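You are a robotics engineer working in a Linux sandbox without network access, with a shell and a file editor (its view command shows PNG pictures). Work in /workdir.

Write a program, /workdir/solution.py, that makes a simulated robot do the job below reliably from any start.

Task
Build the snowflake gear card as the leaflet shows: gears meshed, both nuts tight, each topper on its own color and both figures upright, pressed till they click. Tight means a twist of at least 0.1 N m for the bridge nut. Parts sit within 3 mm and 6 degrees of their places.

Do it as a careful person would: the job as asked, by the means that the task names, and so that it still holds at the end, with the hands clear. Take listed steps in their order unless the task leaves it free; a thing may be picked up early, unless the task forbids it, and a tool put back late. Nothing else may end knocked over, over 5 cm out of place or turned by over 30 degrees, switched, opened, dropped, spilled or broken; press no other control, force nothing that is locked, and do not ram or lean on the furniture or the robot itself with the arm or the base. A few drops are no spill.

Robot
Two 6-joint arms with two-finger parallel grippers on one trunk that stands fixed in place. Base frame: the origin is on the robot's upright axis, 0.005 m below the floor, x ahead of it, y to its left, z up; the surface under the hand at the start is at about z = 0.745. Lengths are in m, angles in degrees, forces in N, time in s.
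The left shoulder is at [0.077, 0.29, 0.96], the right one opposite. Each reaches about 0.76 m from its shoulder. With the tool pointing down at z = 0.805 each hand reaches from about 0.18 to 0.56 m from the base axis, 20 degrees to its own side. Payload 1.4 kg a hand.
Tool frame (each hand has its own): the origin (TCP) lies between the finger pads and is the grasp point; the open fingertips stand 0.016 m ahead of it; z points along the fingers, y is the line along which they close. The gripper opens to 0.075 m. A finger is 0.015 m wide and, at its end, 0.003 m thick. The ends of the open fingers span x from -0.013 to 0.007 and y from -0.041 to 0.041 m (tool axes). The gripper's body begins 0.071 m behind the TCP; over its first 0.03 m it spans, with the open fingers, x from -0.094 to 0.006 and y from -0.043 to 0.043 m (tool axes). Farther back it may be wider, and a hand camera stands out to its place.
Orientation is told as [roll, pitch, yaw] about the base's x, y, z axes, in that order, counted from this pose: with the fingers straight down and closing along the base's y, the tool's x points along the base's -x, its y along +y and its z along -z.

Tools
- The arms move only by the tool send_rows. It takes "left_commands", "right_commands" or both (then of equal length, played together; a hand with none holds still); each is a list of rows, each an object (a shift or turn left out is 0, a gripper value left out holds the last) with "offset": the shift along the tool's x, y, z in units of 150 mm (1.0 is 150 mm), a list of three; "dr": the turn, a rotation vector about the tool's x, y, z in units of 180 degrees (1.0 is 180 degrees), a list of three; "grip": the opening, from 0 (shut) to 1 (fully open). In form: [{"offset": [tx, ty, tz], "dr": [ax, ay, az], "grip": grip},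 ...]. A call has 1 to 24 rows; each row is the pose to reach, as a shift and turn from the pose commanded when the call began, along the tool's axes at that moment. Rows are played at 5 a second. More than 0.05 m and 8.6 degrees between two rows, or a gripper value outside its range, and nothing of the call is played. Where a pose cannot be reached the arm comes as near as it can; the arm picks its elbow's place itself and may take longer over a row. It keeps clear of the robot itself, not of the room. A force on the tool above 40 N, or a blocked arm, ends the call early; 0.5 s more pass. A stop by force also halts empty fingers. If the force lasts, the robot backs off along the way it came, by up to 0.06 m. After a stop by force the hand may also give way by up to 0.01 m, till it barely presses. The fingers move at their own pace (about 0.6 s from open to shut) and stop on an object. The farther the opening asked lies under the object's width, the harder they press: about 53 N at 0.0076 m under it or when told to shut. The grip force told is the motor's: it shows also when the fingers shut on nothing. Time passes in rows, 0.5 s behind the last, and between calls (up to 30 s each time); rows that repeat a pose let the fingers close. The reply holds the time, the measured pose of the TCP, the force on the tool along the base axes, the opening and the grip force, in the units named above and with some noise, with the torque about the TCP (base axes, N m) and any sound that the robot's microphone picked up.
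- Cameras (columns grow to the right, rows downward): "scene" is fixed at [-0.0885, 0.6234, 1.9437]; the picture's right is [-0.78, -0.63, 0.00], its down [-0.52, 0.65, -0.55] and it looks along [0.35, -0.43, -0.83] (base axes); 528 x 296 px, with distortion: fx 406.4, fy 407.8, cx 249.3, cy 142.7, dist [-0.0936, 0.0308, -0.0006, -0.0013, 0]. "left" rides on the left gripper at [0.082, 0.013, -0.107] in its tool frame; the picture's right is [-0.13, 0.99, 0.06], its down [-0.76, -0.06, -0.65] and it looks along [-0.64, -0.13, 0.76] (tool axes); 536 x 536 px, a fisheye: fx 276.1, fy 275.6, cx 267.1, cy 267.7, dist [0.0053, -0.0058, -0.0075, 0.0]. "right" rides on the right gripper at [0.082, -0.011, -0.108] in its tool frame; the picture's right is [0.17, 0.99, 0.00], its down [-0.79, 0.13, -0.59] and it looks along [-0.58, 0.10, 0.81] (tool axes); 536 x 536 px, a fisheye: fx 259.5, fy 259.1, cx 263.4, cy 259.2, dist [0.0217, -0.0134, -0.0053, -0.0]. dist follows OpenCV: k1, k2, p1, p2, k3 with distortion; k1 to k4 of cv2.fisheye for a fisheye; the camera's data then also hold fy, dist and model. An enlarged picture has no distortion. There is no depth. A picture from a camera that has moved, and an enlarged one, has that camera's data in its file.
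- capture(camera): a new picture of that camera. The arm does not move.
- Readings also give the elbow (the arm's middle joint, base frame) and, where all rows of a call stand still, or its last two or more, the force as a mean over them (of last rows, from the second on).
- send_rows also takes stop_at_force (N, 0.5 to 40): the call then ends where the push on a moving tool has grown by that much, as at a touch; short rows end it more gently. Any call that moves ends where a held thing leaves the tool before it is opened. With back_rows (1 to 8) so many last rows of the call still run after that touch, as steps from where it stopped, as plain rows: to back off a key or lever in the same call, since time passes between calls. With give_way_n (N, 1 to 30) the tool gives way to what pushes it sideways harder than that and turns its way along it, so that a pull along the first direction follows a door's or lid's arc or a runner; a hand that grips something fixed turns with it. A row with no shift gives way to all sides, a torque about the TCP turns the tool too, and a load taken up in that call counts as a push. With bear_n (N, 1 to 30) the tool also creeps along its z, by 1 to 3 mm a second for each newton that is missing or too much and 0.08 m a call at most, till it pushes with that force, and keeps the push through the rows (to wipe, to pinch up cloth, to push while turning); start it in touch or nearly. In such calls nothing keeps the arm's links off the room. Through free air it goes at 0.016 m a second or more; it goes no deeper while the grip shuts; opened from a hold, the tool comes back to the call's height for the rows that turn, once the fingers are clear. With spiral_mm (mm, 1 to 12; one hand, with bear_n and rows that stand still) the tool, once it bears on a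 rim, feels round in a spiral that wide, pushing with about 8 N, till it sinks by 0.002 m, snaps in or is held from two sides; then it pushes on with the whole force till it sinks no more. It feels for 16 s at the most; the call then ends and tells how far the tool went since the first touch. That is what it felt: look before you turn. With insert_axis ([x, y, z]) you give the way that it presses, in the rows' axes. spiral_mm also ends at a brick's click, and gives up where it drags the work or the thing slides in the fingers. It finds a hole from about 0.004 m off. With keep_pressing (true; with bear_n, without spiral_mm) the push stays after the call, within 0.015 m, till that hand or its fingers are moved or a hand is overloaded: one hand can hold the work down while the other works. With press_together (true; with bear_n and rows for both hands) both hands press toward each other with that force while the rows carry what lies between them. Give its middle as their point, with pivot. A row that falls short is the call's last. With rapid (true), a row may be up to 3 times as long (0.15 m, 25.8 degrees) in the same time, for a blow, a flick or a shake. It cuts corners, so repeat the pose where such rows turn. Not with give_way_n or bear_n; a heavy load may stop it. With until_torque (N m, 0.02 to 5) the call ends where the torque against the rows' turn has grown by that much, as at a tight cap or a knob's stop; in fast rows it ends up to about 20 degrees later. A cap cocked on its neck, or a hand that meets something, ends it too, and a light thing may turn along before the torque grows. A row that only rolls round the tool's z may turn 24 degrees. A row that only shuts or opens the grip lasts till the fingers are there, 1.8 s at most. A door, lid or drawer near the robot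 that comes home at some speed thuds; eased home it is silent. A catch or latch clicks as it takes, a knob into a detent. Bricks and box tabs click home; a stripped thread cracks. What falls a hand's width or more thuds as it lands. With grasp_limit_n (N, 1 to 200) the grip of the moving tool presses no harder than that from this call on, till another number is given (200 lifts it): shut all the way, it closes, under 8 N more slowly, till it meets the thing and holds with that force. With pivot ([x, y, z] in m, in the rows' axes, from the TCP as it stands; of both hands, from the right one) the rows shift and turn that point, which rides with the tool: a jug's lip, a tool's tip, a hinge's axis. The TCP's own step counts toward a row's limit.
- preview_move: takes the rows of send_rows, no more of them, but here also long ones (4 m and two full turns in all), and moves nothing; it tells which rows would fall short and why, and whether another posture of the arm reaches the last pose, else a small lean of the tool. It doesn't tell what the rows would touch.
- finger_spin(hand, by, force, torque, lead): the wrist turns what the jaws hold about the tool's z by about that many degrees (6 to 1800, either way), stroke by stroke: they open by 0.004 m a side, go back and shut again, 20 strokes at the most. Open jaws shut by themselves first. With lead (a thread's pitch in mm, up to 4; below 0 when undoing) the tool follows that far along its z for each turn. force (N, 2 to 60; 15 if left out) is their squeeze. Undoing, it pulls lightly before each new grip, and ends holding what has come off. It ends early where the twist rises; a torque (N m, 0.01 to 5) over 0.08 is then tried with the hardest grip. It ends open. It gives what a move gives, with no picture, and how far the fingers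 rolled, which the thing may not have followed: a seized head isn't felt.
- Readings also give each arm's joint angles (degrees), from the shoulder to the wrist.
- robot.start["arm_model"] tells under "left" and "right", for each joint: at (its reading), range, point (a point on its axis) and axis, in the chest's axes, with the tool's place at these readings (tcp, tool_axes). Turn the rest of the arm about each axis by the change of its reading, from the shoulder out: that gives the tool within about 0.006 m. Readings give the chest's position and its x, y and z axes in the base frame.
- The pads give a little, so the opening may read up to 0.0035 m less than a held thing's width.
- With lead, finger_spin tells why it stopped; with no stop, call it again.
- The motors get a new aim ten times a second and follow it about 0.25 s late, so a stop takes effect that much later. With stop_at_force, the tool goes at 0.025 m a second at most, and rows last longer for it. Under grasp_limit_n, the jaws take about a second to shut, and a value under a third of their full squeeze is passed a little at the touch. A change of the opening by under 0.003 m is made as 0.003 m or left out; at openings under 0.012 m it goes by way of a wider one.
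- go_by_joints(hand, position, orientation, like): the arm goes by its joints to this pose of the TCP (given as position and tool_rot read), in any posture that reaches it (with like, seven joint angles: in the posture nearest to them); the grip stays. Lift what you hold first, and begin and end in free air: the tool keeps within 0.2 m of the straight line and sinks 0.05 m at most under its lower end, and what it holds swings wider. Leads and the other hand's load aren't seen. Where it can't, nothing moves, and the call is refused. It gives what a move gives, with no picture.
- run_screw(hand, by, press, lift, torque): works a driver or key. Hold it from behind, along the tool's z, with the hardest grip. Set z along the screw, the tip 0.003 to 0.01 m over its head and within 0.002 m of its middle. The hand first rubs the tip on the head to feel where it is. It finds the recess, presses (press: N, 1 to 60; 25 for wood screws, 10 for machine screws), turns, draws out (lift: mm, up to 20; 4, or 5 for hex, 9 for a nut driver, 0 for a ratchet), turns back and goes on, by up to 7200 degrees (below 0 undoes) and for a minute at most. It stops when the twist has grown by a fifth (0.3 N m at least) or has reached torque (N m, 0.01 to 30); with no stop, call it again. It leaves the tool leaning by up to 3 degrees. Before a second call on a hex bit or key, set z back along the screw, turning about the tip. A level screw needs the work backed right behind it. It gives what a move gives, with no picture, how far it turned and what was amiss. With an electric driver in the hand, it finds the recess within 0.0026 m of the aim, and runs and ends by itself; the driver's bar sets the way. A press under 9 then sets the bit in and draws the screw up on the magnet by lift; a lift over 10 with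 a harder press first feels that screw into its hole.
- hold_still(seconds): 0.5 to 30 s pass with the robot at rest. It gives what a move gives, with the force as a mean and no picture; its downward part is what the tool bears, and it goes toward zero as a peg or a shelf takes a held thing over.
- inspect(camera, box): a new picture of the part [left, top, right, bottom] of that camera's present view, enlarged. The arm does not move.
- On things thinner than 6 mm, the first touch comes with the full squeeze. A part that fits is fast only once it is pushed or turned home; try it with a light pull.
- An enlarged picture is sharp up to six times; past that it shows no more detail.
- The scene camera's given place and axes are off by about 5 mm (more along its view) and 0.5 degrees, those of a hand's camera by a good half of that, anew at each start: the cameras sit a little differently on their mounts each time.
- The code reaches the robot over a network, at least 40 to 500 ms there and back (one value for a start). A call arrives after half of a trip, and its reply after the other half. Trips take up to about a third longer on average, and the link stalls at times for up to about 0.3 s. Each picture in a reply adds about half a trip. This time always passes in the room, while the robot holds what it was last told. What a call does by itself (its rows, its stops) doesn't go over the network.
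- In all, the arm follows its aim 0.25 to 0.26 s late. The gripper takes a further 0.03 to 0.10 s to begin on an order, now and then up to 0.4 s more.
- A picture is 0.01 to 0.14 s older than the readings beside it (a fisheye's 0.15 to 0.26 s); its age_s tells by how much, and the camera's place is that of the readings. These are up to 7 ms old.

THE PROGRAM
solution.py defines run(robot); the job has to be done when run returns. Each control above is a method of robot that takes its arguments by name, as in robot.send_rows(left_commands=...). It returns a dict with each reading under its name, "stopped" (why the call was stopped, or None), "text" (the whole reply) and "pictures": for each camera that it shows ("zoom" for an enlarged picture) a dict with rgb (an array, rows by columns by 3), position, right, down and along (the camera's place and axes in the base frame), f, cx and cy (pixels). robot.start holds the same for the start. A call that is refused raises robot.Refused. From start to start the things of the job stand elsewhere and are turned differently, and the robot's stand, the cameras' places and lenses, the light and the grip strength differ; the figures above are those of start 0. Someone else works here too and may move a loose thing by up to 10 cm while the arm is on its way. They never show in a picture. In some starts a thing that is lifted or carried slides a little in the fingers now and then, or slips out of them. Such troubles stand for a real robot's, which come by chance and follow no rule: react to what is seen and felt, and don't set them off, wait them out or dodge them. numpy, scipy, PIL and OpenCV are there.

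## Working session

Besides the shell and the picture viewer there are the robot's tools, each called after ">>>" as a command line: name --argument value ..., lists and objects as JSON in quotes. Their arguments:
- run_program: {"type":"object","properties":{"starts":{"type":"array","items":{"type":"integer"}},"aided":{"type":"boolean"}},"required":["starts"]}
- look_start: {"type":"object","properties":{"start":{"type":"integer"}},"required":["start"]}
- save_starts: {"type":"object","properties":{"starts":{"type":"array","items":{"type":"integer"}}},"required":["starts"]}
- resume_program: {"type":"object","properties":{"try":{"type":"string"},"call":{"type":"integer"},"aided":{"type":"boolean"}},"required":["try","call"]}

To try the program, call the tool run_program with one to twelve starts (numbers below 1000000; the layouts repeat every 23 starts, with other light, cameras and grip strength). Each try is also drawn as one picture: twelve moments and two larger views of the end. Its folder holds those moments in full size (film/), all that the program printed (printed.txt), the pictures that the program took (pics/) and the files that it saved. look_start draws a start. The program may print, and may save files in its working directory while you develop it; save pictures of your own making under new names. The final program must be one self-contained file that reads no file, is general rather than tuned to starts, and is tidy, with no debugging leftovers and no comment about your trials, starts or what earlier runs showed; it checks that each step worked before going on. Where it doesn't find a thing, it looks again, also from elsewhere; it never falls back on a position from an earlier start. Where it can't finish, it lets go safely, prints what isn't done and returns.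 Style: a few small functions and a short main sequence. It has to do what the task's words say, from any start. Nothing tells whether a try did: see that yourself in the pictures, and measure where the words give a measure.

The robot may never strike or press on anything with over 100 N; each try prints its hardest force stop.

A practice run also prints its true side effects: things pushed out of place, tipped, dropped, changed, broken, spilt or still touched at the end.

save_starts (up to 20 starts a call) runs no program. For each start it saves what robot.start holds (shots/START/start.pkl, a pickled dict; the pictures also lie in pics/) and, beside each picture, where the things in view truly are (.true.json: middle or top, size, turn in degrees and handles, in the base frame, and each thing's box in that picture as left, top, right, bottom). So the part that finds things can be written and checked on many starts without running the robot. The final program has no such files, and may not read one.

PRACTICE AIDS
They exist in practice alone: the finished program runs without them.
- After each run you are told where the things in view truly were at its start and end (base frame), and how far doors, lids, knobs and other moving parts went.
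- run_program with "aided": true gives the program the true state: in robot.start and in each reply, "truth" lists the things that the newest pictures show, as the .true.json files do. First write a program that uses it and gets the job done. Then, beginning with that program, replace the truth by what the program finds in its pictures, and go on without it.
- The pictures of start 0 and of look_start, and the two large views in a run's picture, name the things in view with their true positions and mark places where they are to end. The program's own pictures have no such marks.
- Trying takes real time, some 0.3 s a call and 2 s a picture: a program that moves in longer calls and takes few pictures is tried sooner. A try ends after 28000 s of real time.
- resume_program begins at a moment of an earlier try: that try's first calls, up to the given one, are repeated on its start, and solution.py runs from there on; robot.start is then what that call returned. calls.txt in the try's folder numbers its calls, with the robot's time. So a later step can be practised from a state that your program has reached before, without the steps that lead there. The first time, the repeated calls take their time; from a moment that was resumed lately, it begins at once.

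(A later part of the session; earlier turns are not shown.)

```bash
cd /workdir; cat src/c_kit.py src/d_calib.py
```

```text
# ---------------------------------------------------------------- the kit, in its own units

COLOURS = ["red", "green", "yellow", "blue", "pink", "teal"]
TINTS = [.95 + .08j, -.45 - .38j, .2 - .8j, -.25 + .36j, .32 + .08j, -.6 - .03j]
TEETH = [11, 17, 12, 18, 13, 15]
PINS = [(-68.24, 26.42), (-42.59, 14), (-15.84, 26.42), (12.03, 14), (40.95, 26.42), (66.64, 14)]
STUDS = [(-98.5, 20.2), (98.5, 20.2)]
PEGS = [(-66, -31.05), (66, -31.05)]
NUT_SEAT, TOPPER_SEAT = 12.4, 15.4
HEADINGS = np.arange(0, 360, 15) * DEG
MUG_PRINT = [(-13.9, 11.5), (-14.8, 10.7), (-15.5, 9.3), (-15.5, 4.2), (-13.5, -5.6), (-13.1, -10), (-12.4, -10.8),
             (-11.5, -11.4), (-9.4, -12.2), (-4.9, -12.9), (-.1, -12.8), (3.8, -12.1), (6.3, -11.1), (7.3, -10),
             (7.4, -8.2), (9.5, -7.7), (11.4, -6.6), (13.2, -5), (14.5, -3), (14.9, -1.5), (14.9, .2), (14.4, 2.1),
             (13.5, 3.6), (12.5, 4.5), (11.4, 4.9), (9.8, 5), (9.8, 8.5), (9.6, 9.9), (8.7, 11.1), (7, 12.2),
             (4.6, 13.1), (1.6, 13.8), (-1.5, 14.1), (-5, 14.1), (-8.3, 13.7), (-12.1, 12.6)]
MAN_PRINT = [(-2.7, 16.6), (-2.7, 14.4), (-4.1, 13.7), (-5.5, 12.4), (-6.5, 10.8), (-6.8, 9.1), (-6.7, 7.2),
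             (-5.8, 5.3), (-3.9, 3.5), (-9.6, 2.4), (-10.8, 1.2), (-11, -.4), (-10.3, -1.6), (-8.9, -2.5), (-5.8, -1.9),
             (-5.5, -5.3), (-7.8, -11), (-7.3, -11.1), (-7.5, -13.1), (-6.6, -14.8), (-5.1, -15.5), (-3.4, -15.3),
             (-2.2, -14), (-1.3, -11), (.8, -11), (1.9, -14.4), (3.4, -15.4), (5.1, -15.4), (6.6, -14.3), (7.1, -12.8),
             (6.8, -11.1), (7.4, -11), (5, -5.3), (5.2, -1.8), (7.7, -2.4), (9.1, -2.2), (10.3, -1), (10.4, .6),
             (9.8, 1.8), (8.8, 2.5), (3.3, 3.5), (5.2, 5.3), (6, 7.3), (6.2, 9.5), (5.4, 11.7), (6.5, 11.1),
             (6.4, 16.6), (2.8, 14.5), (2.1, 15), (.8, 14.6)]


class Kind(Shape):
    """A kind of part, described upright.

    mark: the middle of the edges that it is known by; period: the turn after which it looks the same;
    bars: the least match and share of edges that a find needs; solids: its body, as in `gap`;
    holds: where the fingertips take it (x, y, z, heading, width, what speaks against it);
    slide: the heights over its seat at which it meets its pin, and down to which it slides freely;
    lean: the hand's lean, in degrees, at which it is best seen and held.
    """

    def __init__(self, name, edges, posts=(), *, mark=(0, 0, 0), period=2 * np.pi, bars=(), solids, holds=(), slide=(), count=1, lean=10):
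        super().__init__(edges, posts)
        self.name, self.mark, self.period, self.bars = name, np.array(mark), period, np.array(bars)
        self.solids, self.holds, self.slide, self.count, self.lean = solids, np.array(holds), np.array(slide), count, lean
        self.radius, self.height = norm(self.edges[:, :2], axis=1).max(), self.edges[:, 2].max()
        around = self.edges - np.r_[mark, np.zeros(6)]
        self.pattern = around[(abs(around[:, 2]) < .5) & (norm(around[:, :2], axis=1) < 30)]

    def outline(self, eye):
        """The edges that it is known by, as spots and weights of an edge field."""
        return self.pattern[:, :2] @ (1, 1j), (self.pattern[:, 3:5] @ (1, 1j)) ** 2 / len(self.pattern)


class Fallen(Kind):
    """A kind of part as it lies when it has fallen over.

    lie: the pose in which its shape from below then is; righted: a pose from which it drops back upright or onto its rim.
    """

    def __init__(self, name, below, lie, righted, **traits):
        self.below, self.lie, self.righted = below, lie, righted @ inv(lie)
        super().__init__(name, [self.laid(below.edges)], slide=[0], **traits)
        self.pattern = self.edges[:, :3] - self.mark

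    def laid(self, samples):
        return np.c_[apply(self.lie, samples[:, :3]), samples[:, 3:6] @ self.lie[:3, :3].T, samples[:, 6:]]

    def seen_from(self, eye):
        return self.laid(self.below.seen_from(apply(inv(self.lie), eye)))

    def outline(self, eye):
        """Its edges as they are seen from eye. Edge on, it looks like any straight edge and is not sought."""
        samples, flat = self.seen_from(eye + self.mark), (1, 1j, -eye[:2] @ (1, 1j) / eye[2])
        weights, facing = (samples[:, 3:6] @ flat) ** 2, abs(self.lie[:3, 2] @ eye) > .25 * norm(eye)
        return (samples[:, :3] - self.mark) @ flat, facing * weights / abs(weights).sum()


def all_round(z, width):
    return [(0, 0, z, heading, width, 0) for heading in HEADINGS]


def snow_line(u):
    return -10.5 + 3.15 * np.cos(u * 3 * np.pi / 220)


def card_kind():
    rim, u = rectangle(110, 52.57, 0, DARKER, 1.5), np.linspace(108, -108, 140)
    rim[rim[:, 1] > -10.5, 6:] = (.7, 0, -.7)
    posts = [(*at, radius, 0, top) for spots, radius, top in ((PINS, 1.93, 9.6), (STUDS, 2.3, 22.2), (PEGS, 2.65, 4)) for at in spots]
    return Kind("card", [rim, polyline(np.c_[u, snow_line(u)], 0, (-.7, -.7, 0), 2, False)],
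                solids=[(0, 0, 0, -9, -2, 110, 52.57)] + posts)


def gear_kind(colour, teeth):
    flank = teeth + np.array([-2.45 + 1.53j, .15 + 1.29j, 2 + .56j])
    rim = np.outer(np.exp(2j * np.pi * np.arange(teeth) / teeth), np.r_[flank.conj(), flank[::-1]]).ravel()
    return Kind(colour + " gear", [polyline(rim, 4.75, step=.9), circle(2.72, 15.2, step=.4), circle(2.03, 19.1, step=.4)],
                [(0, 0, 4.65, 4.75, 14.2), (0, 0, 2.72, 15.2, 18.4)], mark=(0, 0, 4.75), period=2 * np.pi / teeth,
                bars=(.22, .62), solids=[(0, 0, teeth + 2, 0, 4.75), (0, 0, 4.65, 0, 19.1)], holds=all_round(5.8, 9.3),
                slide=(9.6, 0))


def topper_kind():
    forks = [4.66 + np.array([1.3, 2.7]) * np.exp(.82j * side) for side in (1, -1)]
    strokes = [np.multiply(stroke, np.exp(1j * n * np.pi / 3))[::way]
               for stroke in [(1, 3.6), (6, 8.2)] + forks for n in range(6) for way in (1, -1)]
    flake = [polyline(ends - .41j * np.sign(np.diff(ends)), 8.9, DARKER, .9, False) for ends in strokes]
    return Kind("topper", flake + [circle(10.3, 8.73, step=.7), circle(10.45, 4.05, step=.7)], [(0, 0, 10.45, 4.05, 8.72)],
                mark=(0, 0, 8.9), period=np.pi / 3, bars=(.28, .53), solids=[(0, 0, 10.45, 0, 8.9)], holds=all_round(2.8, 20.9),
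                slide=(3.7, .9), count=6)


def strip_kind():
    star = -84.05 + np.tile((6.18j, 2.68j), 5) * np.exp(1j * np.arange(10) * np.pi / 5)
    holes = [circle(5.5, 3.1, ANY, (u, v - 20.2)) for u, v in PINS] + [circle(2.88, 3.1, ANY, (u, 0), .6) for u, _ in STUDS]
    return Kind("strip", [rectangle(108.6, 16.26, 3.1, DARKER, 2), polyline(star, 3.1, LIGHTER, .4)] + holes,
                mark=(-84, 0, 3.1), bars=(.42, .8), solids=[(0, 0, 0, 0, 3.1, 108.6, 16.26)],
                holds=[(u, 0, -3, heading, 32.5, (u / 20) ** 2) for u in range(-60, 61, 10) for heading in (0, np.pi)], slide=(12.9, 0))


def figure_kind(name, picture, solids, firm_headings):
    """A figure is its printed picture with a white border."""
    printed, holds = polyline(picture, 8.1, LIGHTER, .8), []
    edges = np.c_[printed[:, :3] + 1.2 * np.cross(printed[:, 3:6], Z), printed[:, 3:6], -printed[:, 6:]]
    edges = edges[KDTree(printed[:, :3]).query(edges[:, :3])[0] > 1.18]
    for heading in HEADINGS:
        along, across, _ = apply(frame(turn=-Z * heading), edges[:, :3]).T
        low, high = across[abs(along) < 6].min(), across[abs(along) < 6].max()
        middle = apply(frame(turn=Z * heading), (0, (low + high) / 2, 2.9))
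        holds.append((*middle, heading, high - low, 0 if round(heading / DEG) % 180 in firm_headings else 12))
    return Kind(name, [printed, edges], mark=(0, 0, 8.1), bars=(.5, .72), solids=solids, holds=holds, slide=(4, .9))


def from_below(kind):
    """A part's hole, the boss round it, and its body."""
    hole, boss = {SPACER: (2.65, []), NUT: (2.55, [(0, 0, 5.8, 0, 2.8)])}.get(kind, (2.9, [(0, 0, 6.2, 0, 4.1)]))
    rings = [circle(radius, z) for _, _, radius, *ends in boss + kind.posts for z in ends]
    border = [] if kind.posts else [kind.edges[kind.edges[:, 7] < 0] * (1, 1, .5, 1, 1, 1, 0, 0, 0)]
    return Shape([circle(hole, 0, DARKER, step=.4), *rings, *border], boss + kind.posts)


def tipped(shape, angle, height=0):
    """The pose of a shape that is tipped about its x axis, that high over the ground."""
    pose = frame(turn=-X * angle * DEG) @ frame(-Z * np.mean(shape.posts[-1][3:]))
    return raised(pose, height - apply(pose, shape.edges[:, :3])[:, 2].min())


def on_face(kind, bars):
    below = from_below(kind)
    return Fallen(kind.name + " on its face", below, frame(Z * kind.height, X * np.pi), tipped(below, 80, 8), bars=bars,
                  mark=(0, 0, 5), period=kind.period * (kind.period > np.pi), holds=kind.holds * (1, -1, .2, -1, 1, 1),
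                  solids=[(x, -y, *rest) for x, y, *rest in kind.solids], lean=-40)


def on_rim(kind, bars):
    below, radius = from_below(kind), kind.radius
    whole = Shape([below.edges, kind.edges[kind.edges[:, 6:].any(1)]], below.posts)
    return Fallen(kind.name + " on its rim", whole, tipped(below, 90), tipped(below, 25, 2), bars=bars,
                  mark=(0, 0, 1.3 * radius), solids=[(0, 0, 0, 0, 2 * radius, radius, kind.height / 2)],
                  holds=[(0, 0, radius - 3, heading, 2 * radius, 0) for heading in (np.pi / 2, -np.pi / 2)])


GEARS = [gear_kind(*gear) for gear in zip(COLOURS, TEETH)]
CARD, TOPPER, STRIP = card_kind(), topper_kind(), strip_kind()
SPACER = Kind("spacer", [circle(6.2, 9.3, step=.4), circle(2.65, 9.3, LIGHTER, step=.25), circle(6.2, 0, step=.8)],
              [(0, 0, 6.2, 0, 9.29)], mark=(0, 0, 9.3), period=0, bars=(.45, .76), solids=[(0, 0, 6.2, 0, 9.3)],
              holds=all_round(2.6, 12.4), slide=(22.2, 0), count=2)
NUT = Kind("nut", [circle(8.74, 9.3, step=.4), circle(2.53, 9.3, LIGHTER, step=.2), circle(9.19, 2.5, step=.8)],
           [(0, 0, 9.19, 2.5, 8.8)], mark=(0, 0, 9.3), period=0, bars=(.5, .62), solids=[(0, 0, 9.3, 0, 9.3)],
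           holds=all_round(2.6, 18.6), slide=(9.8, 5.7), count=2)
MAN = figure_kind("gingerbread man", MAN_PRINT, [(0, 0, 3, 0, 8.1, 5.6, 14), (0, -.5, 3.5, 0, 8.1, 8.2, 0)], [90])
MUG = figure_kind("mug", MUG_PRINT, [(-2.6, 0, 6, 0, 8.1, 7.8, 8.6), (9.4, -1, 7, 0, 8.1)], [0, 90])
# Metal mirrors the dark hand over it, so that its hole may look lighter than its top.
BETWEEN_FINGERS = {kind: Shape([kind.edges * (np.arange(9) < 6)], kind.posts) for kind in (SPACER, NUT)}
FALLEN = {TOPPER: [on_face(TOPPER, (.5, .7)), on_rim(TOPPER, (.45, .65))], SPACER: [on_rim(SPACER, (.45, .6))],
          NUT: [on_face(NUT, (.55, .6)), on_rim(NUT, (.4, .55))], MAN: [on_face(MAN, (.5, .7))], MUG: [on_face(MUG, (.5, .7))]}
SNAPPING = [TOPPER, MAN, MUG]
KINDS = [STRIP, *GEARS, MAN, MUG, TOPPER, NUT, SPACER]


# ---------------------------------------------------------------- finding things

def card_guess(shot, unit):
    """Where the card's blue sky over white snow best matches the picture (camera's frame)."""
    xs, ys, height = np.arange(250, 800, 3), np.arange(-350, 350, 3), 755
    flat, seen = shot.flattened(inv(shot.pose) @ frame(Z * height), xs, ys)
    red, green, blue = np.moveaxis(np.log(flat + 4), 2, 0)
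    sky = np.clip((blue - red - .05) / .1, 0, 1) * seen
    snow = np.clip((green - 4.5) / .4, 0, 1) * (red - green < .12) * (1 - sky) * seen
    x, y = np.meshgrid(*[np.arange(-60, 61) * 3 / unit] * 2)
    matches = []
    for angle in np.arange(-120, -59, 3) * DEG:
        u, v = x * np.cos(angle) + y * np.sin(angle), y * np.cos(angle) - x * np.sin(angle)
        inside, near = (abs(u) < 110) & (abs(v) < 52.57), (abs(u) < 125) & (abs(v) < 65)
        score = sum(cv2.filter2D(image, -1, np.float32(2 * (inside & area) - near), borderType=cv2.BORDER_CONSTANT)
                    for image, area in ((sky, v > snow_line(u)), (snow, v < snow_line(u))))
        _, best, _, (column, row) = cv2.minMaxLoc(score)
        matches.append((best, xs[column], ys[row], angle))
    _, x, y, angle = max(matches)
    return inv(shot.pose) @ frame((x, y, height), Z * angle)


def settle(shot, kind, pose, unit):
    """Fits a part that lies about there, level or leaning on something. Returns its pose and the share of edges met."""
    leans = [(0, 0, 0)] + [(size * np.cos(way), size * np.sin(way), 0) for size in (.25, .55) for way in np.arange(8) * np.pi / 4]
    camera, fits, spread = shot.pose, [], (9, 9, 2 + norm(kind.mark[:2]) / 4, .05, .05, .3)
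    pixels = round(shot.focal[0] * unit / norm(camera[:3, 3] - pose[:3, 3]))
    for lean in leans:
        guess = inv(camera) @ pose @ frame(kind.mark * unit, lean) @ frame(-kind.mark * unit)
        seen, share = fit(shot, kind, guess, unit, (4 + 2 * pixels, 3 + pixels, 3 + pixels // 2, 3, 2, 2), spread)
        fits.append((camera @ seen, share * (tilt(inv(guess) @ seen) < .4)))
        if not .3 < fits[0][1] < .9:
            break
    return max(fits, key=lambda found: found[1] - tilt(found[0]) / 4)


class Part:
    """A part as last seen. merit tells how sure the find is; tint is its colour as red + i blue, over green."""

    def __init__(self, kind, pose):
        self.kind, self.pose, self.merit, self.tint = kind, pose, 0, 0

    def off_colour(self, colour):
        ratio = np.log((self.tint + 1e-6) / TINTS[COLOURS.index(colour)])
        return np.hypot(ratio.real / 2, ratio.imag)

    @property
    def colour(self):
        return min(COLOURS, key=self.off_colour) if self.kind is TOPPER else None

    def doubt(self, colour):
        """How much worse a colour, if any, fits than the best."""
        return self.off_colour(colour) - self.off_colour(self.colour) if colour else 0

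    def gap(self, points, unit):
        local, crank = apply(inv(self.pose), points) / unit, [(0, 0, 8.5, 0, 17.4)] * (self.colour == "red")
        return np.min([gap(local, solid) for solid in self.kind.solids + crank], 0) * unit


def tint_of(shot, kind, pose, unit):
    radius = kind.solids[0][2] - (1.2 if kind is TOPPER else 5.5) if kind in GEARS + [TOPPER] else 4
    spots = np.vstack([kind.mark, circle(radius, kind.mark[2])[:, :3]])
    colours = np.log(shot.colours(shot.project(apply(inv(shot.pose) @ pose, spots * unit))[None])[0] + 10)
    red, green, blue = np.median(colours, 0) - (colours[0] if kind is TOPPER else 0)
    return red - green + 1j * (blue - green)


def in_view(shot, kind, pose, unit):
    return shot.shows(apply(inv(shot.pose) @ pose, (kind.pattern[:, :3] + kind.mark) * unit)).mean()


def leads(shot, kinds, plane, radius, unit):
    """Places on a plane that look like one of the kinds, best first: (match over the kind's bar, kind, pose)."""
    half, found = 4 * round(radius / unit / 4), []
    field, eye = edge_field(shot, plane, unit, half), (inv(plane) @ shot.pose)[:3, 3] / unit
    for kind in kinds:
        count = int(kind.period * norm(kind.pattern[:, :2], axis=1).mean() / 1.3) + 1
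        score, angle = matches(field, lambda turn: kind.outline(apply(frame(turn=-Z * turn), eye)),
                               kind.period * np.linspace(-.5, .5, count, endpoint=False))
        for row, column in np.argwhere((score == ndimage.maximum_filter(score, 9)) & (score > .7 * kind.bars[0])):
            pose = plane @ frame(unit * np.array([column - half, row - half, 0]), Z * angle[row, column])
            found.append((score[row, column] / kind.bars[0], kind, pose @ frame(-kind.mark * unit)))
    return sorted(found, key=lambda lead: -lead[0])


def in_line(shot, a, b, unit):
    """Whether two parts lie one behind the other in a picture."""
    near, far = (apply(inv(shot.pose) @ part.pose, part.kind.mark * unit) for part in (a, b))
    return norm(np.cross(near, far)) / norm(near) < 7 * unit


def same_place(a, b, unit):
    return norm(apply(a.pose, a.kind.mark * unit)[:2] - apply(b.pose, b.kind.mark * unit)[:2]) < 10 * unit


def face_down(shot, part, share, unit):
    """Whether a doubtful nut or topper fits the picture better when it is turned on its face."""
    return part.kind in (NUT, TOPPER) and share < .8 and settle(shot, FALLEN[part.kind][0], part.pose, unit)[1] > share


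def recognise(shot, hints, unit, patience=2):
    """The parts that bear out these leads; gives a kind up after so many false ones."""
    parts, failed = [], []
    for match, kind, pose in hints:
        part = Part(kind, pose)
        taken = any(same_place(part, other, unit) for other in parts)
        if taken or failed.count(kind) == patience or in_view(shot, kind, pose, unit) < .8:
            continue
        part.pose, share = settle(shot, kind, pose, unit)
        part.merit, part.tint = share - kind.bars[1], tint_of(shot, kind, part.pose, unit)
        miscoloured = kind in GEARS and part.off_colour(kind.name.split()[0]) > .8
        if part.merit <= max(0, 1 - match) / 4 or miscoloured or face_down(shot, part, share, unit):
            failed.append(kind)
        else:
            parts.append(part)
    return parts


MAP = np.arange(-160, 160) * 2.5


def edge_map(shots, plane):
    fields = np.array([edge_field(shot, plane, MAP[1] - MAP[0], len(MAP) // 2) for shot in shots])
    return fields.sum(0) / np.maximum(1, (fields != 0).sum(0))


def find_board(field):
    """The board under the card and its two rests, as solids in the map's frame."""
    def side(profile, about):
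        return MAP[np.argmax(ndimage.gaussian_filter1d(profile, 1) * np.exp(-((MAP - about) / 30) ** 4))]

    left, right = (side(-field.real[abs(MAP + 40) < 170].mean(0), about) for about in (-355, 355))
    front, back = (side(field.real.mean(1), about) for about in (-206, 127))
    middle, half = np.array([left + right, front + back]) / 2, np.array([right - left, back - front]) / 2
    return [(*middle, 0, -20, 0, *half)] + [(*(middle + half * (x, -.69)), 1, -20, 9, 4.3, 35) for x in (-.3, .3)]


def find_leaflet(field):
    """The line on which the leaflet stands: its pose in the map's frame, and half its length."""
    found, rows, middle = [], abs(MAP - 175) < 35, len(MAP) // 2
    for angle in np.arange(-18, 18, .5):
        line = ndimage.rotate((field * np.exp(-2j * angle * DEG)).real, angle, reshape=False, order=1)[rows] - .35
        left, right = np.cumsum(line[:, middle::-1], 1)[:, :126], np.cumsum(line[:, middle:], 1)[:, :126]
        found += zip(left.max(1) + right.max(1) - MAP[rows] / 2, MAP[middle - left.argmax(1)],
                     MAP[middle + right.argmax(1)], MAP[rows], itertools.repeat(angle * DEG))
    _, left, right, away, angle = max(found)
    return frame(turn=Z * angle) @ frame(((left + right) / 2, away, 0)), (right - left) / 2


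# ---------------------------------------------------------------- calibration

FINGER_OUTLINE = [[(6.5, 21.2, -46.7), (6.5, 9.5, -18.7)], [(6.5, 6.6, -8.7), (6.5, 3, 11.3)],
                  [(6.5, 2.2, 13.9), (6.5, 1, 13.9)], [(4.5, .1, 14.3), (-.5, .1, 14.3)],
                  [(-4.5, -.7, 11.3), (-29.5, -.65, -22.7)]]
USUAL_ERRORS = np.array([[0, -1, -.5, 0, 0, 0], [0, .9, 1.1, 1.2, 1.8, 0], [-.17, 0, 0, 0, -.07, -.05]]) * DEG
ERROR_SPREAD = np.array([[1, .7, .7, 3, 2, 2], [.1, .4, .5, .6, .6, .1], [.03, .03, .03, .05, .03, .03]]) * DEG


def find_fingers(arm, shots):
    """Corrects the camera's place on the hand by the open fingers, which stand still in all pictures."""
    blend = Shot(arm.robot.start["pictures"][arm.name], arm)
    blend.rgb = np.mean([shot.rgb for shot in shots], 0).astype(np.uint8)
    fingers = Shape([polyline((np.add(line, Y * arm.width / 2) * (1, side, 1))[::side], change=LIGHTER,
                              step=norm(np.subtract(*line)) / 14, closed=False)
                     for line in FINGER_OUTLINE for side in (1, -1)])
    fits = [fit(blend, fingers, frame(shift) @ inv(arm.told_mount), 1, (14, 10, 6, 4, 2, 2), (6, 6, 6, 1e-4, 1e-4, 1e-4), True)
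            for shift in itertools.product((-4, 4), (-4, 0, 4), [0])]
    arm.mount = inv(max(fits, key=lambda found: found[1])[0])


def set_errors(arm, mount, x):
    """Gives the arm the errors x, each counted in its usual spread."""
    arm.errors, arm.drift = USUAL_ERRORS + ERROR_SPREAD * x[:18].reshape(3, 6), np.zeros(3)
    arm.drift = (arm.chain(MID_POSTURE, False) - arm.true_pose(MID_POSTURE))[:3, 3] + 5 * x[18:21]
    arm.mount, arm.fade = frame(turn=x[21:24] * .3 * DEG) @ mount, 48 * np.exp(x[24] / 4)


def solve_errors(arms, views, unit):
    """Fits the arms' errors, the card's pose and its size to views (shot, card's pose in the camera's frame)."""
    mounts, first = [arm.mount for arm in arms], views[0][0].pose @ views[0][1]

    def card(x):
        return frame(first[:3, 3] + 5 * x[:3], Z * (yaw(first) + x[3] * DEG))

    @functools.lru_cache(4)
    def arm_misses(n, x):
        set_errors(arms[n], mounts[n], (x := np.array(x))[5:])
        gaps = inv(card(x)) @ [shot.pose @ frame(seen[:3, 3] * x[4] / 100) @ seen for shot, seen in views if shot.arm is arms[n]]
        return np.c_[gaps[:, :3, 3] / .6, Rotation.from_matrix(gaps[:, :3, :3]).as_rotvec() / (.15 * DEG)]

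    def misses(x):
        return np.vstack([arm_misses(n, (*x[:5], *own)) for n, own in enumerate(x[5:].reshape(2, -1))])

    x = np.zeros(55)
    for loss, scale in (("soft_l1", 20), ("cauchy", 3)):
        x = optimize.least_squares(lambda x: np.r_[misses(x).ravel(), x[5:]], x, loss=loss, f_scale=scale,
                                   max_nfev=15, ftol=.003, x_scale=10).x
    arm_misses.cache_clear()
    return card(x), unit * (1 + x[4] / 100), norm(misses(x)[:, :3], axis=1) * .6
```

```bash
cd /workdir; cat src/e_bench.py src/f_plan.py
```

```text
# ---------------------------------------------------------------- the work place

def hand_points(arm, opening):
    """Points on the fingers, the gripper's body and the camera, in the tool's frame."""
    points = []
    for z in (15, 11, 6, 0, -8, -18, -30, -45, -60):
        back, thick = np.interp(z, (-60, 15), (-60, -3)), np.interp(z, (-70, -47, -19, 11), (25, 21, 9.5, 3))
        points += [(x, side * (opening / 2 + y), z) for x in np.linspace(back, 7, 4) for y in (0, thick) for side in (1, -1)]
    for z, half in ((-71, 43), (-130, 48)):
        points += itertools.product((6, -44, -94), (-half, 0, half), [z])
    points += itertools.product((-10, -80), (-35, 35), (-180, -240))
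    ball = np.array([way for way in itertools.product((-1, 0, 1), repeat=3) if any(way)])
    return np.vstack([points, apply(arm.mount, -12 * Z) + 25 * ball / norm(ball, axis=1, keepdims=True)])


def gap(points, solid):
    """How far points lie outside an upright cylinder (x, y, radius, foot, top), stretched by a half length and width."""
    x, y, radius, foot, top, *stretch = solid
    flat = abs(points[..., :2] - (x, y)) - (stretch or 0)
    side = norm(np.maximum(flat, 0), axis=-1) + np.minimum(flat.max(-1), 0) - radius
    return np.maximum(side, np.maximum(foot - points[..., 2], points[..., 2] - top))


def body_gap(arm, poses):
    """How far a hand stays from the robot's mounting plate and shoulders, truly and as the robot reads it."""
    q = arm.solve(hand_pose((240, 100 * arm.side, 800), 0, 0))
    misread = max(0, (arm.true_pose(q) - arm.chain(q, False))[0, 3])
    balls = apply_each(poses, np.array([(-11, 18, -53), (-11, -18, -53), (-73, 38, -72), (-73, -38, -72), apply(arm.mount, -20 * Z)]))
    solids = [(0, 0, 0, 800, PLATE_TOP, PLATE_FRONT - 13 + misread, 520), (60, 300, 62, 800, 1000), (60, -300, 62, 800, 1000)]
    return np.min([gap(balls, solid) - (62, 62, 42, 42, 38) for solid in solids], (0, -1))


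def parking_pose(arm):
    return hand_pose((300, 420 * arm.side, 960), 25 * DEG * arm.side, 0)


def overview_pose(arm, step=0):
    return hand_pose((400 + 10 * step, (60 - 10 * step) * arm.side, 930), -25 * DEG * arm.side, 20 * DEG)


class Bench:
    """The arms, the card and the parts, as far as they are known."""

    def __init__(self, robot):
        self.robot, self.arms, self.working = robot, [Arm(robot, "left"), Arm(robot, "right")], None
        self.card, self.unit = None, 1.3
        self.board, self.leaflet, self.mishaps = None, None, 0
        self.loose, self.built, self.load = [], {}, None      # built: each fitted part's pose on the card
        self.arms[0].partner, self.arms[1].partner = self.arms[::-1]

    def from_leaflet(self, points):
        """How far points lie beside the leaflet, and how far in front of it."""
        foot, half = self.leaflet or (self.card @ frame(Y * 150), 285)
        local = apply(inv(foot @ frame(Y * -8, X * -15 * DEG)), points)
        return abs(local[..., 0]) - half, -local[..., 1]

    def elbow_room(self, arm, poses, opening=75):
        """How far the hand keeps off the leaflet and the robot's body at each pose."""
        leaflet = np.maximum(*self.from_leaflet(apply_each(poses, hand_points(arm, opening)))).min(-1)
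        return np.minimum(leaflet + 5, body_gap(arm, poses))

    def clearance(self, points, but=None):
        """How far each set of points stays from all things but one. It may brush the board."""
        plane, solids = self.board
        low = points[..., 2] < plane[2, 3] + 65
        near, gaps = points[low], np.full(low.shape, 20.)
        found = [gap(apply(inv(plane), near) + 3.5 * Z, solid) for solid in solids] + [near[:, 2] - plane[2, 3] + 9.5]
        for part in [Part(CARD, self.card), *self.loose, *self.built]:
            if part is not but:
                close = abs(near[:, :2] - part.pose[:2, 3]).max(1) < (170 if part.kind in (CARD, STRIP) else 45)
                found[0][close] = np.minimum(found[0][close], part.gap(near[close], self.unit))
        gaps[low] = np.min(found, 0)
        return gaps.min(-1)

    def park(self, arm):
        self.swing(arm, parking_pose(arm))

    def swing(self, arm, pose, load=np.zeros((0, 3)), **options):
        """Moves the hand, and the points of its load, over all things and round the leaflet and the robot's body."""
        body = np.vstack([hand_points(arm, max(arm.width, options.get("opening", 0))), load])

        def dodge(step):
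            step = raised(step, max(0, self.card[2, 3] + self.headroom() - apply(step, body)[:, 2].min()))
            beside, in_front = self.from_leaflet(apply(step, body))
            back = np.max((10 - in_front)[beside < 25], initial=0)
            forth = max(0, 15 - body_gap(arm, step), *(PLATE_FRONT + 10 - apply(step, load)[:, 0]))
            return frame(X * forth - self.card[:3, 1] * back) @ step

        arm.swing(pose, dodge if self.card is not None else np.array, **options)

    def headroom(self):
        return 12 + self.unit * (33 if any(part.kind is TOPPER for part in self.built) else 23)

    def travel(self, arm, pose, **options):
        if self.working not in (None, arm):
            self.park(self.working)
        self.working = arm
        self.swing(arm, pose, **options)

    def nearest_arm(self, point):
        return min(self.arms, key=lambda arm: norm(arm.shoulder - point))

    def overlook(self, arm, point, distance, turn=0, lean=0, ahead=8 * DEG):
        """Points the camera at a point, from as near the given lean and turn (from the arm's direction) as it can."""
        toward = np.arctan2(*(point - arm.shoulder)[1::-1])
        sight = frame(-arm.mount[:3, 3] * (1, 0, 1) - distance * np.array([-np.sin(ahead), 0, np.cos(ahead)]))
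        changes = sorted(itertools.product(range(-90, 91, 10), range(-50, 60, 5)), key=lambda c: np.hypot(c[0] / 2, c[1]))
        poses = np.array([hand_pose(point, toward + turn + a * DEG, lean + b * DEG) for a, b in changes]) @ sight
        poses = poses[(arm.margin(poses) > 3 * DEG) & (self.elbow_room(arm, poses) > 10)
                      & (apply_each(poses, hand_points(arm, 75))[..., 2].min(-1) > self.card[2, 3] + 50)]
        if not len(poses):
            raise Trouble("no place to look from")
        self.travel(arm, poses[past_plate(point - 20 * X, (poses @ arm.mount)[:, :3, 3]).argmax()], opening=75)

    def card_in_view(self, shot):
        """The card's edges that no part hides in a picture."""
        if self.load:
            self.load.part.pose = self.load.arm.pose @ self.load.held
        points = apply(self.card, CARD.edges[:, None, :3] * self.unit)
        rays = points + (shot.pose[:3, 3] - points) * np.linspace(0, .8, 50)[:, None] ** 2
        hidden = np.zeros(len(points), bool)
        for part in [*self.loose, *self.built]:
            close = norm(rays - part.pose[:3, 3], axis=2).min(1) < (part.kind.radius + part.kind.height) * self.unit
            hidden[close] |= part.gap(rays[close], self.unit).min(1) < 2
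        return Shape([CARD.edges[~hidden]])

    def see_card(self, arm):
        """Takes the card's pose anew from where the arm stands. Tells whether it was seen."""
        shot, fits = arm.look(), []
        edges = self.card_in_view(shot)
        for reaches, known in (((6,), True), ((24, 16, 12, 8), True), ((24, 16, 12, 8), False)):
            guess = inv(shot.pose) @ self.card if known else card_guess(shot, self.unit)
            fits.append(fit(shot, edges, guess, self.unit, reaches + (4, 2, 2), (9, 9, 3, .02, .02, .1)))
            if fits[-1][1] > .9:
                break
        seen, share = max(fits, key=lambda found: found[1])
        LOG("  card %.2f %d" % (share, len(fits)), (inv(self.card) @ shot.pose @ seen)[:3, 3], "tilt %.1f" % (tilt(shot.pose @ seen) / DEG))
        if share > .65:
            self.card = shot.pose @ seen
            for part, place in self.built.items():
                part.pose = self.card @ place
        return share > .65

    def find_card(self, arm):
        if not self.see_card(arm):
            raise Trouble("the card is not to be seen")

    def add(self, part, place):
        self.loose.remove(part)
        self.built[part], part.pose = place, self.card @ place

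    def lacking(self, kind):
        return kind.count - sum(part.kind is kind for part in self.built)

    def wanted(self):
        return [kind for kind in KINDS if self.lacking(kind)]

    def spot(self, shot, point, radius):
        """The loose parts that a picture shows around a point."""
        hints = [(match, kind, pose) for match, kind, pose in leads(shot, self.wanted(), frame(point), radius, self.unit)
                 if max(self.from_leaflet(pose[:3, 3])) > 0
                 and not any(part.kind is kind and in_line(shot, part, Part(kind, pose), self.unit) for part in self.built)]
        return recognise(shot, hints, self.unit)

    def suspects(self, shot, point, kinds):
        """What may be a fallen part in a picture, on the board or on top of other things."""
        known = [*self.built, *(part for part in self.loose if part.kind in KINDS and part.merit > .1)]
        plane, (_, *rests) = self.board
        for kind, *shift in itertools.product(kinds, (-45, 45), (-45, 45), (8, 26)):
            hints = [(match, kind, pose) for match, _, pose in leads(shot, [kind], frame(point + shift), 70, self.unit)[:12]
                     if not any(in_line(shot, part, Part(kind, pose), self.unit) for part in known)
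                     and min(max(self.from_leaflet(pose[:3, 3])), *(gap((inv(plane) @ pose)[:3, 3], rest) for rest in rests)) > 0]
            yield from recognise(shot, hints, self.unit)

    def learn(self, parts):
        """Notes parts. Of several in one place the first counts, with the fullest colour, since gloss pales it."""
        known = []
        for part in (parts := parts + self.loose):
            if not any(same_place(part, other, self.unit) for other in known):
                part.tint = max((other.tint for other in parts if other.kind is part.kind and same_place(part, other, self.unit)), key=abs)
                known.append(part)
        self.loose = known


def survey(bench, turn=0):
    """Looks the table over, piece by piece. Returns the pictures and where they were aimed."""
    views = []
    for arm in bench.arms:
        for n, u in enumerate((70, 210, 350)):
            for v in (-190, -55, 80, 210)[::(-1) ** n]:
                point = apply(bench.card, (-u * arm.side, v, 2))
                with contextlib.suppress(Trouble):
                    bench.overlook(arm, point, 300, turn, abs(turn) * .4)
                    views.append((arm.zoom(point, 105), point))
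    if bench.board is None:
        plane = raised(bench.card, -4.65 * bench.unit)
        field = edge_map([shot for shot, _ in views], plane)
        foot, half = find_leaflet(field)
        bench.board, bench.leaflet = (plane, find_board(field)), (plane @ foot, half)
    bench.learn(sorted((part for view in views for part in bench.spot(*view, 135)), key=lambda part: -part.merit))
    LOG("SURVEY", [(p.kind.name, p.colour) for p in bench.loose if p.merit < .1], {k.name: n for k in bench.wanted() if (n := sum(p.kind is k for p in [*bench.loose, *bench.built]) - k.count)}, [p.colour for p in bench.loose if p.colour])
    return views


def calibrate(bench):
    """Finds the card, and from many views of it its size and how each arm truly moves."""
    for arm in bench.arms:
        arm.resync(arm.solve(parking_pose(arm)))
    views = []
    for arm in bench.arms:
        shots = []
        for n, (u, distance, turn, lean, ahead) in enumerate(CARD_VIEWS):
            if bench.card is None:
                bench.travel(arm, overview_pose(arm, n))
            else:
                point = apply(bench.card, X * u * arm.side)
                bench.overlook(arm, point, distance, turn * DEG * arm.side, lean * DEG, ahead * DEG)
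            shots.append(shot := arm.look())
            guesses = [card_guess(shot, bench.unit)] + ([] if bench.card is None else [inv(shot.pose) @ bench.card])
            seen, share = max((fit(shot, CARD, guess, bench.unit, (24, 16, 12, 8, 4, 2, 2))
                               for guess in guesses), key=lambda found: found[1])
            if share > .6 and tilt(shot.pose @ seen) < 12 * DEG:
                views.append((shot, seen))
                bench.card = frame((shot.pose @ seen)[:3, 3], Z * yaw(shot.pose @ seen))
        find_fingers(arm, shots)
    if len(views) < len(CARD_VIEWS):
        raise Trouble("the card is not to be seen")
    bench.card, bench.unit, misses = solve_errors(bench.arms, views, bench.unit)
    LOG("CALIBRATED", bench.unit, bench.card[:3, 3], len(views), np.sort(misses)[[len(misses) // 2, -3, -1]])
    if np.percentile(misses, 80) > 4:
        raise Trouble("the views of the card disagree")


CARD_VIEWS = [(0, 300, 0, 20, 10), (0, 280, 0, 0, 5), (-60, 260, 50, 0, 10), (-60, 240, -50, 0, 10), (-90, 220, 0, 0, 20),
              (-60, 200, 30, 25, 22), (-20, 200, 0, 30, 20), (20, 210, -20, 35, 18), (-40, 210, -50, 30, 15),
              (-60, 240, -80, 15, 10), (-80, 240, 80, 10, 10), (30, 240, 20, 20, 15)]



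# ---------------------------------------------------------------- choosing grips

LEANS = np.arange(-45, 46, 5) * DEG
LEAN_COSTS = ((LEANS / DEG - 10) / 15) ** 2
EVASIONS = [(0, 0), (2.5, 0), (2.5, 8), (2.5, -8)]  # mm higher, degrees of roll
PLAY = 3.5       # mm between each open finger and the part
PAD_GIVE = 1.7   # mm by which the opening reads less than a held part's width
STOP_COST = 4    # the cost of putting a part down and taking it anew
TIGHT_SPOT = 70  # the cost of a pose in which the hand may graze something


@functools.lru_cache(None)
def grips(kind, unit):
    """Poses of the hand in a part's frame, by hold and by lean and evasion; and what speaks against each."""
    poses, costs = [], []
    fussy = 2.5 if kind in (STRIP, MAN, MUG) else 1
    for (x, y, z, heading, _, cost), lean, (rise, roll) in itertools.product(kind.holds, LEANS, EVASIONS):
        contact, lean_cost = min(2 + lean / DEG / 8, 7), ((lean / DEG - kind.lean) / 15) ** 2
        corner = max((edge - contact) * np.sin(lean) for edge in (-3, 7))
        poses.append(hand_pose((x * unit, y * unit, z * unit + corner + rise), heading, lean, roll * DEG) @ frame((-contact, 0, -15)))
        costs.append(cost + fussy * (lean_cost + .6 * rise + 2.5 * abs(roll)))
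    return np.reshape(poses, (len(kind.holds), -1, 4, 4)), np.reshape(costs, (len(kind.holds), -1))


def awkwardness(bench, arm, poses, part=None):
    """What speaks against each pose of a hand that is around a part, or shut; infinite where it is impossible."""
    opening = part.kind.holds[:, 4].max() * bench.unit + 2 * PLAY if part else 0
    margin = np.minimum(arm.margin(poses), arm.margin(raised(poses, 40)))
    cost, usable = np.full(margin.shape, np.inf), margin > DEG
    poses = poses[usable]
    q, air = arm.solve_roughly(poses) / DEG, np.minimum(bench.elbow_room(arm, poses, opening), body_gap(arm, raised(poses, 30)))
    room = bench.clearance(apply_each(poses, hand_points(arm, opening)), part)
    in_sight = past_plate(poses[:, :3, 3] - 12 * X, raised(poses @ arm.mount, 30)[:, :3, 3])
    posture = (6 * DEG / margin[usable]) ** 2 + ((q[:, [0, 4, 5]] / (80, 45, 150)) ** 2).sum(1) + (np.minimum(q[:, 2] + 25, 0) / 12) ** 2
    limits = (20 / air + 12 * (arm.margin(frame((15, 0, 40)) @ poses) < 0)) * (1 + bench.mishaps)
    crowding = 6 * np.clip(1 - room / 5.5, 0, 2) ** 2 + TIGHT_SPOT * (room < -1)
    askew = 150 * poses[:, 2, 1] ** 2 if part and isinstance(part.kind, Fallen) else 0
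    cost[usable] = np.where((air > .5) & (room > -3) & in_sight, posture + limits + crowding + askew, np.inf)
    return cost


def grip_costs(bench, part, pose):
    """The awkwardness of each arm's grips on a part at a pose."""
    return np.array([awkwardness(bench, arm, pose @ grips(part.kind, bench.unit)[0], part) for arm in bench.arms])


def carry_costs(bench, part, taking, setting):
    """What speaks against carrying a part by each grip. A round part may be set down turned any way."""
    if part.kind in GEARS:
        setting = np.max([np.roll(setting, n, 1) for n in (-1, 0, 1)], 0)
    if part.kind.period < np.pi:
        setting = setting.min(1, keepdims=True)
    return grips(part.kind, bench.unit)[1] + taking + setting


def best_grip(bench, part, goal):
    """The best way to carry a part to a goal: cost, arm, the hand's pose in the part's frame, the part's width there."""
    costs = carry_costs(bench, part, grip_costs(bench, part, part.pose), grip_costs(bench, part, goal))
    change = 4 * bench.mishaps * np.random.default_rng(bench.mishaps).random((*costs.shape[:2], 1))
    side, hold, lean = np.unravel_index((costs + change).argmin(), costs.shape)
    return costs.min(), bench.arms[side], grips(part.kind, bench.unit)[0][hold, lean], part.kind.holds[hold, 4] * bench.unit


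def free_places(bench, part):
    """Poses at which there is room for a part, its middle well on the board."""
    plane, (board, *_) = bench.board
    grid = np.array(list(itertools.product(range(-160, 161, 8), range(-40, 41, 8), [1])))
    places = plane @ [frame((u, v, 0), Z * turn) for u in range(-330, 331, 30) for v in range(-190, 111, 30)
                      if gap(np.array([u, v, 0]), (*board[:3], -99, 99, *board[5:])) < -35
                      for turn in (HEADINGS[u // 30 % 2::2] if part.kind.period > np.pi or isinstance(part.kind, Fallen) else [0])]
    footprints = apply_each(places, grid[Part(part.kind, frame()).gap(grid, bench.unit) < 10])
    free = (bench.clearance(footprints, part) > 3) & (bench.from_leaflet(footprints)[1].min(1) > 10)
    return np.random.default_rng(len(bench.loose)).permutation(places[free & (footprints[..., 0].min(1) > PLATE_FRONT + 10)])


def best_stop(bench, part, goal=None):
    """The best place to put a part down, out of the way or as the first of one or two stops before a goal: cost, pose."""
    def leg(taking, setting):
        return carry_costs(bench, part, taking, setting).min()

    here = grip_costs(bench, part, part.pose)
    ideal = np.zeros_like(here)
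    there = ideal if goal is None else grip_costs(bench, part, goal)
    if goal is not None and leg(here, there) <= leg(here, ideal) + leg(ideal, there) + 2 * STOP_COST:
        return np.inf, None
    places = free_places(bench, part)[:150 if part.kind is STRIP else 60]
    stops = [grip_costs(bench, part, place) for place in places]
    costs = np.array([leg(here, stop) + STOP_COST for stop in stops])
    last = np.array([leg(stop, there) for stop in stops])
    costs += [min(direct, *(leg(stop, stops[n]) + STOP_COST + last[n] for n in last.argsort()[:20]))
              for stop, direct in zip(stops, last)]
    return min([(np.inf, None), *zip(costs, places)], key=lambda stop: stop[0])


def tipping_place(bench, part):
    """Where a fallen part is best turned over: the place, and the pose in which it is let go there."""
    places, here, costs = free_places(bench, part)[:120], grip_costs(bench, part, part.pose), []
    goals = places @ frame(part.kind.righted[:3, 3] * bench.unit, rotvec(part.kind.righted))
    for place, goal in zip(places, goals):
        taking = np.minimum(here, grip_costs(bench, part, place) + 4 * STOP_COST)
        costs.append(carry_costs(bench, part, taking, grip_costs(bench, part, goal)).min())
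    LOG("TIPPING", np.sort(costs)[:4], places[np.argmin(costs)][:3, 3], "yaw %.0f" % (yaw(places[np.argmin(costs)]) / DEG))
    return places[np.argmin(costs)], goals[np.argmin(costs)]


def neighbours(bench, part, rises):
    """The other loose parts, nearest first, by their gap to this one when it is raised: (gap, part)."""
    points = apply(part.pose, part.kind.edges[:, :3] * bench.unit)[:, None] + np.outer(rises, Z)
    return sorted(((other.gap(points, bench.unit).min(), other) for other in bench.loose if other is not part), key=lambda found: found[0])


def widest_stroke(bench, arm, nut):
    """A grip on a nut from which it can be turned clockwise a long way, and how far that is."""
    poses, ways = grips(NUT, bench.unit)[0][:, ::len(EVASIONS)], []
    costs = awkwardness(bench, arm, nut.pose @ poses, nut) + LEAN_COSTS
    for steps in range(3, 13):
        worst = np.max([np.roll(costs, n, 0) for n in range(steps + 1)], 0)
        ways.append((worst.min() + 60 / steps, poses.reshape(-1, 4, 4)[worst.argmin()], steps * HEADINGS[1]))
    cost, grip, span = min(ways, key=lambda way: way[0])
    LOG("STROKE PLAN %.1f" % cost, "lean %.0f span %.0f" % (np.arcsin(-grip[2, 0]) / DEG, span / DEG))
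    if cost == np.inf:
        raise Trouble("the nut is out of reach")
    return grip, span


def holding_pose(bench, arm, swept):
    """Where on the card shut fingertips can hold it down, away from the points that the other hand sweeps."""
    poses = np.array([hand_pose(np.array([-arm.side * u, -38, 0]) * bench.unit, heading, lean) @ frame((-6, 0, -15))
                      for u in (45, 90) for heading in HEADINGS for lean in LEANS])
    room = KDTree(swept).query(apply_each(bench.card @ poses, hand_points(arm, 0)))[0].min(-1)
    costs = awkwardness(bench, arm, bench.card @ poses) + np.resize(LEAN_COSTS, len(poses)) + (60 / room) ** 4 + abs(poses[:, 0, 3]) / 30
    LOG("HOLD PLAN %.1f" % costs.min(), poses[costs.argmin()][:3, 3], "room %.0f" % room[costs.argmin()])
    if costs.min() == np.inf:
        raise Trouble("the card cannot be held")
    return poses[costs.argmin()]
```

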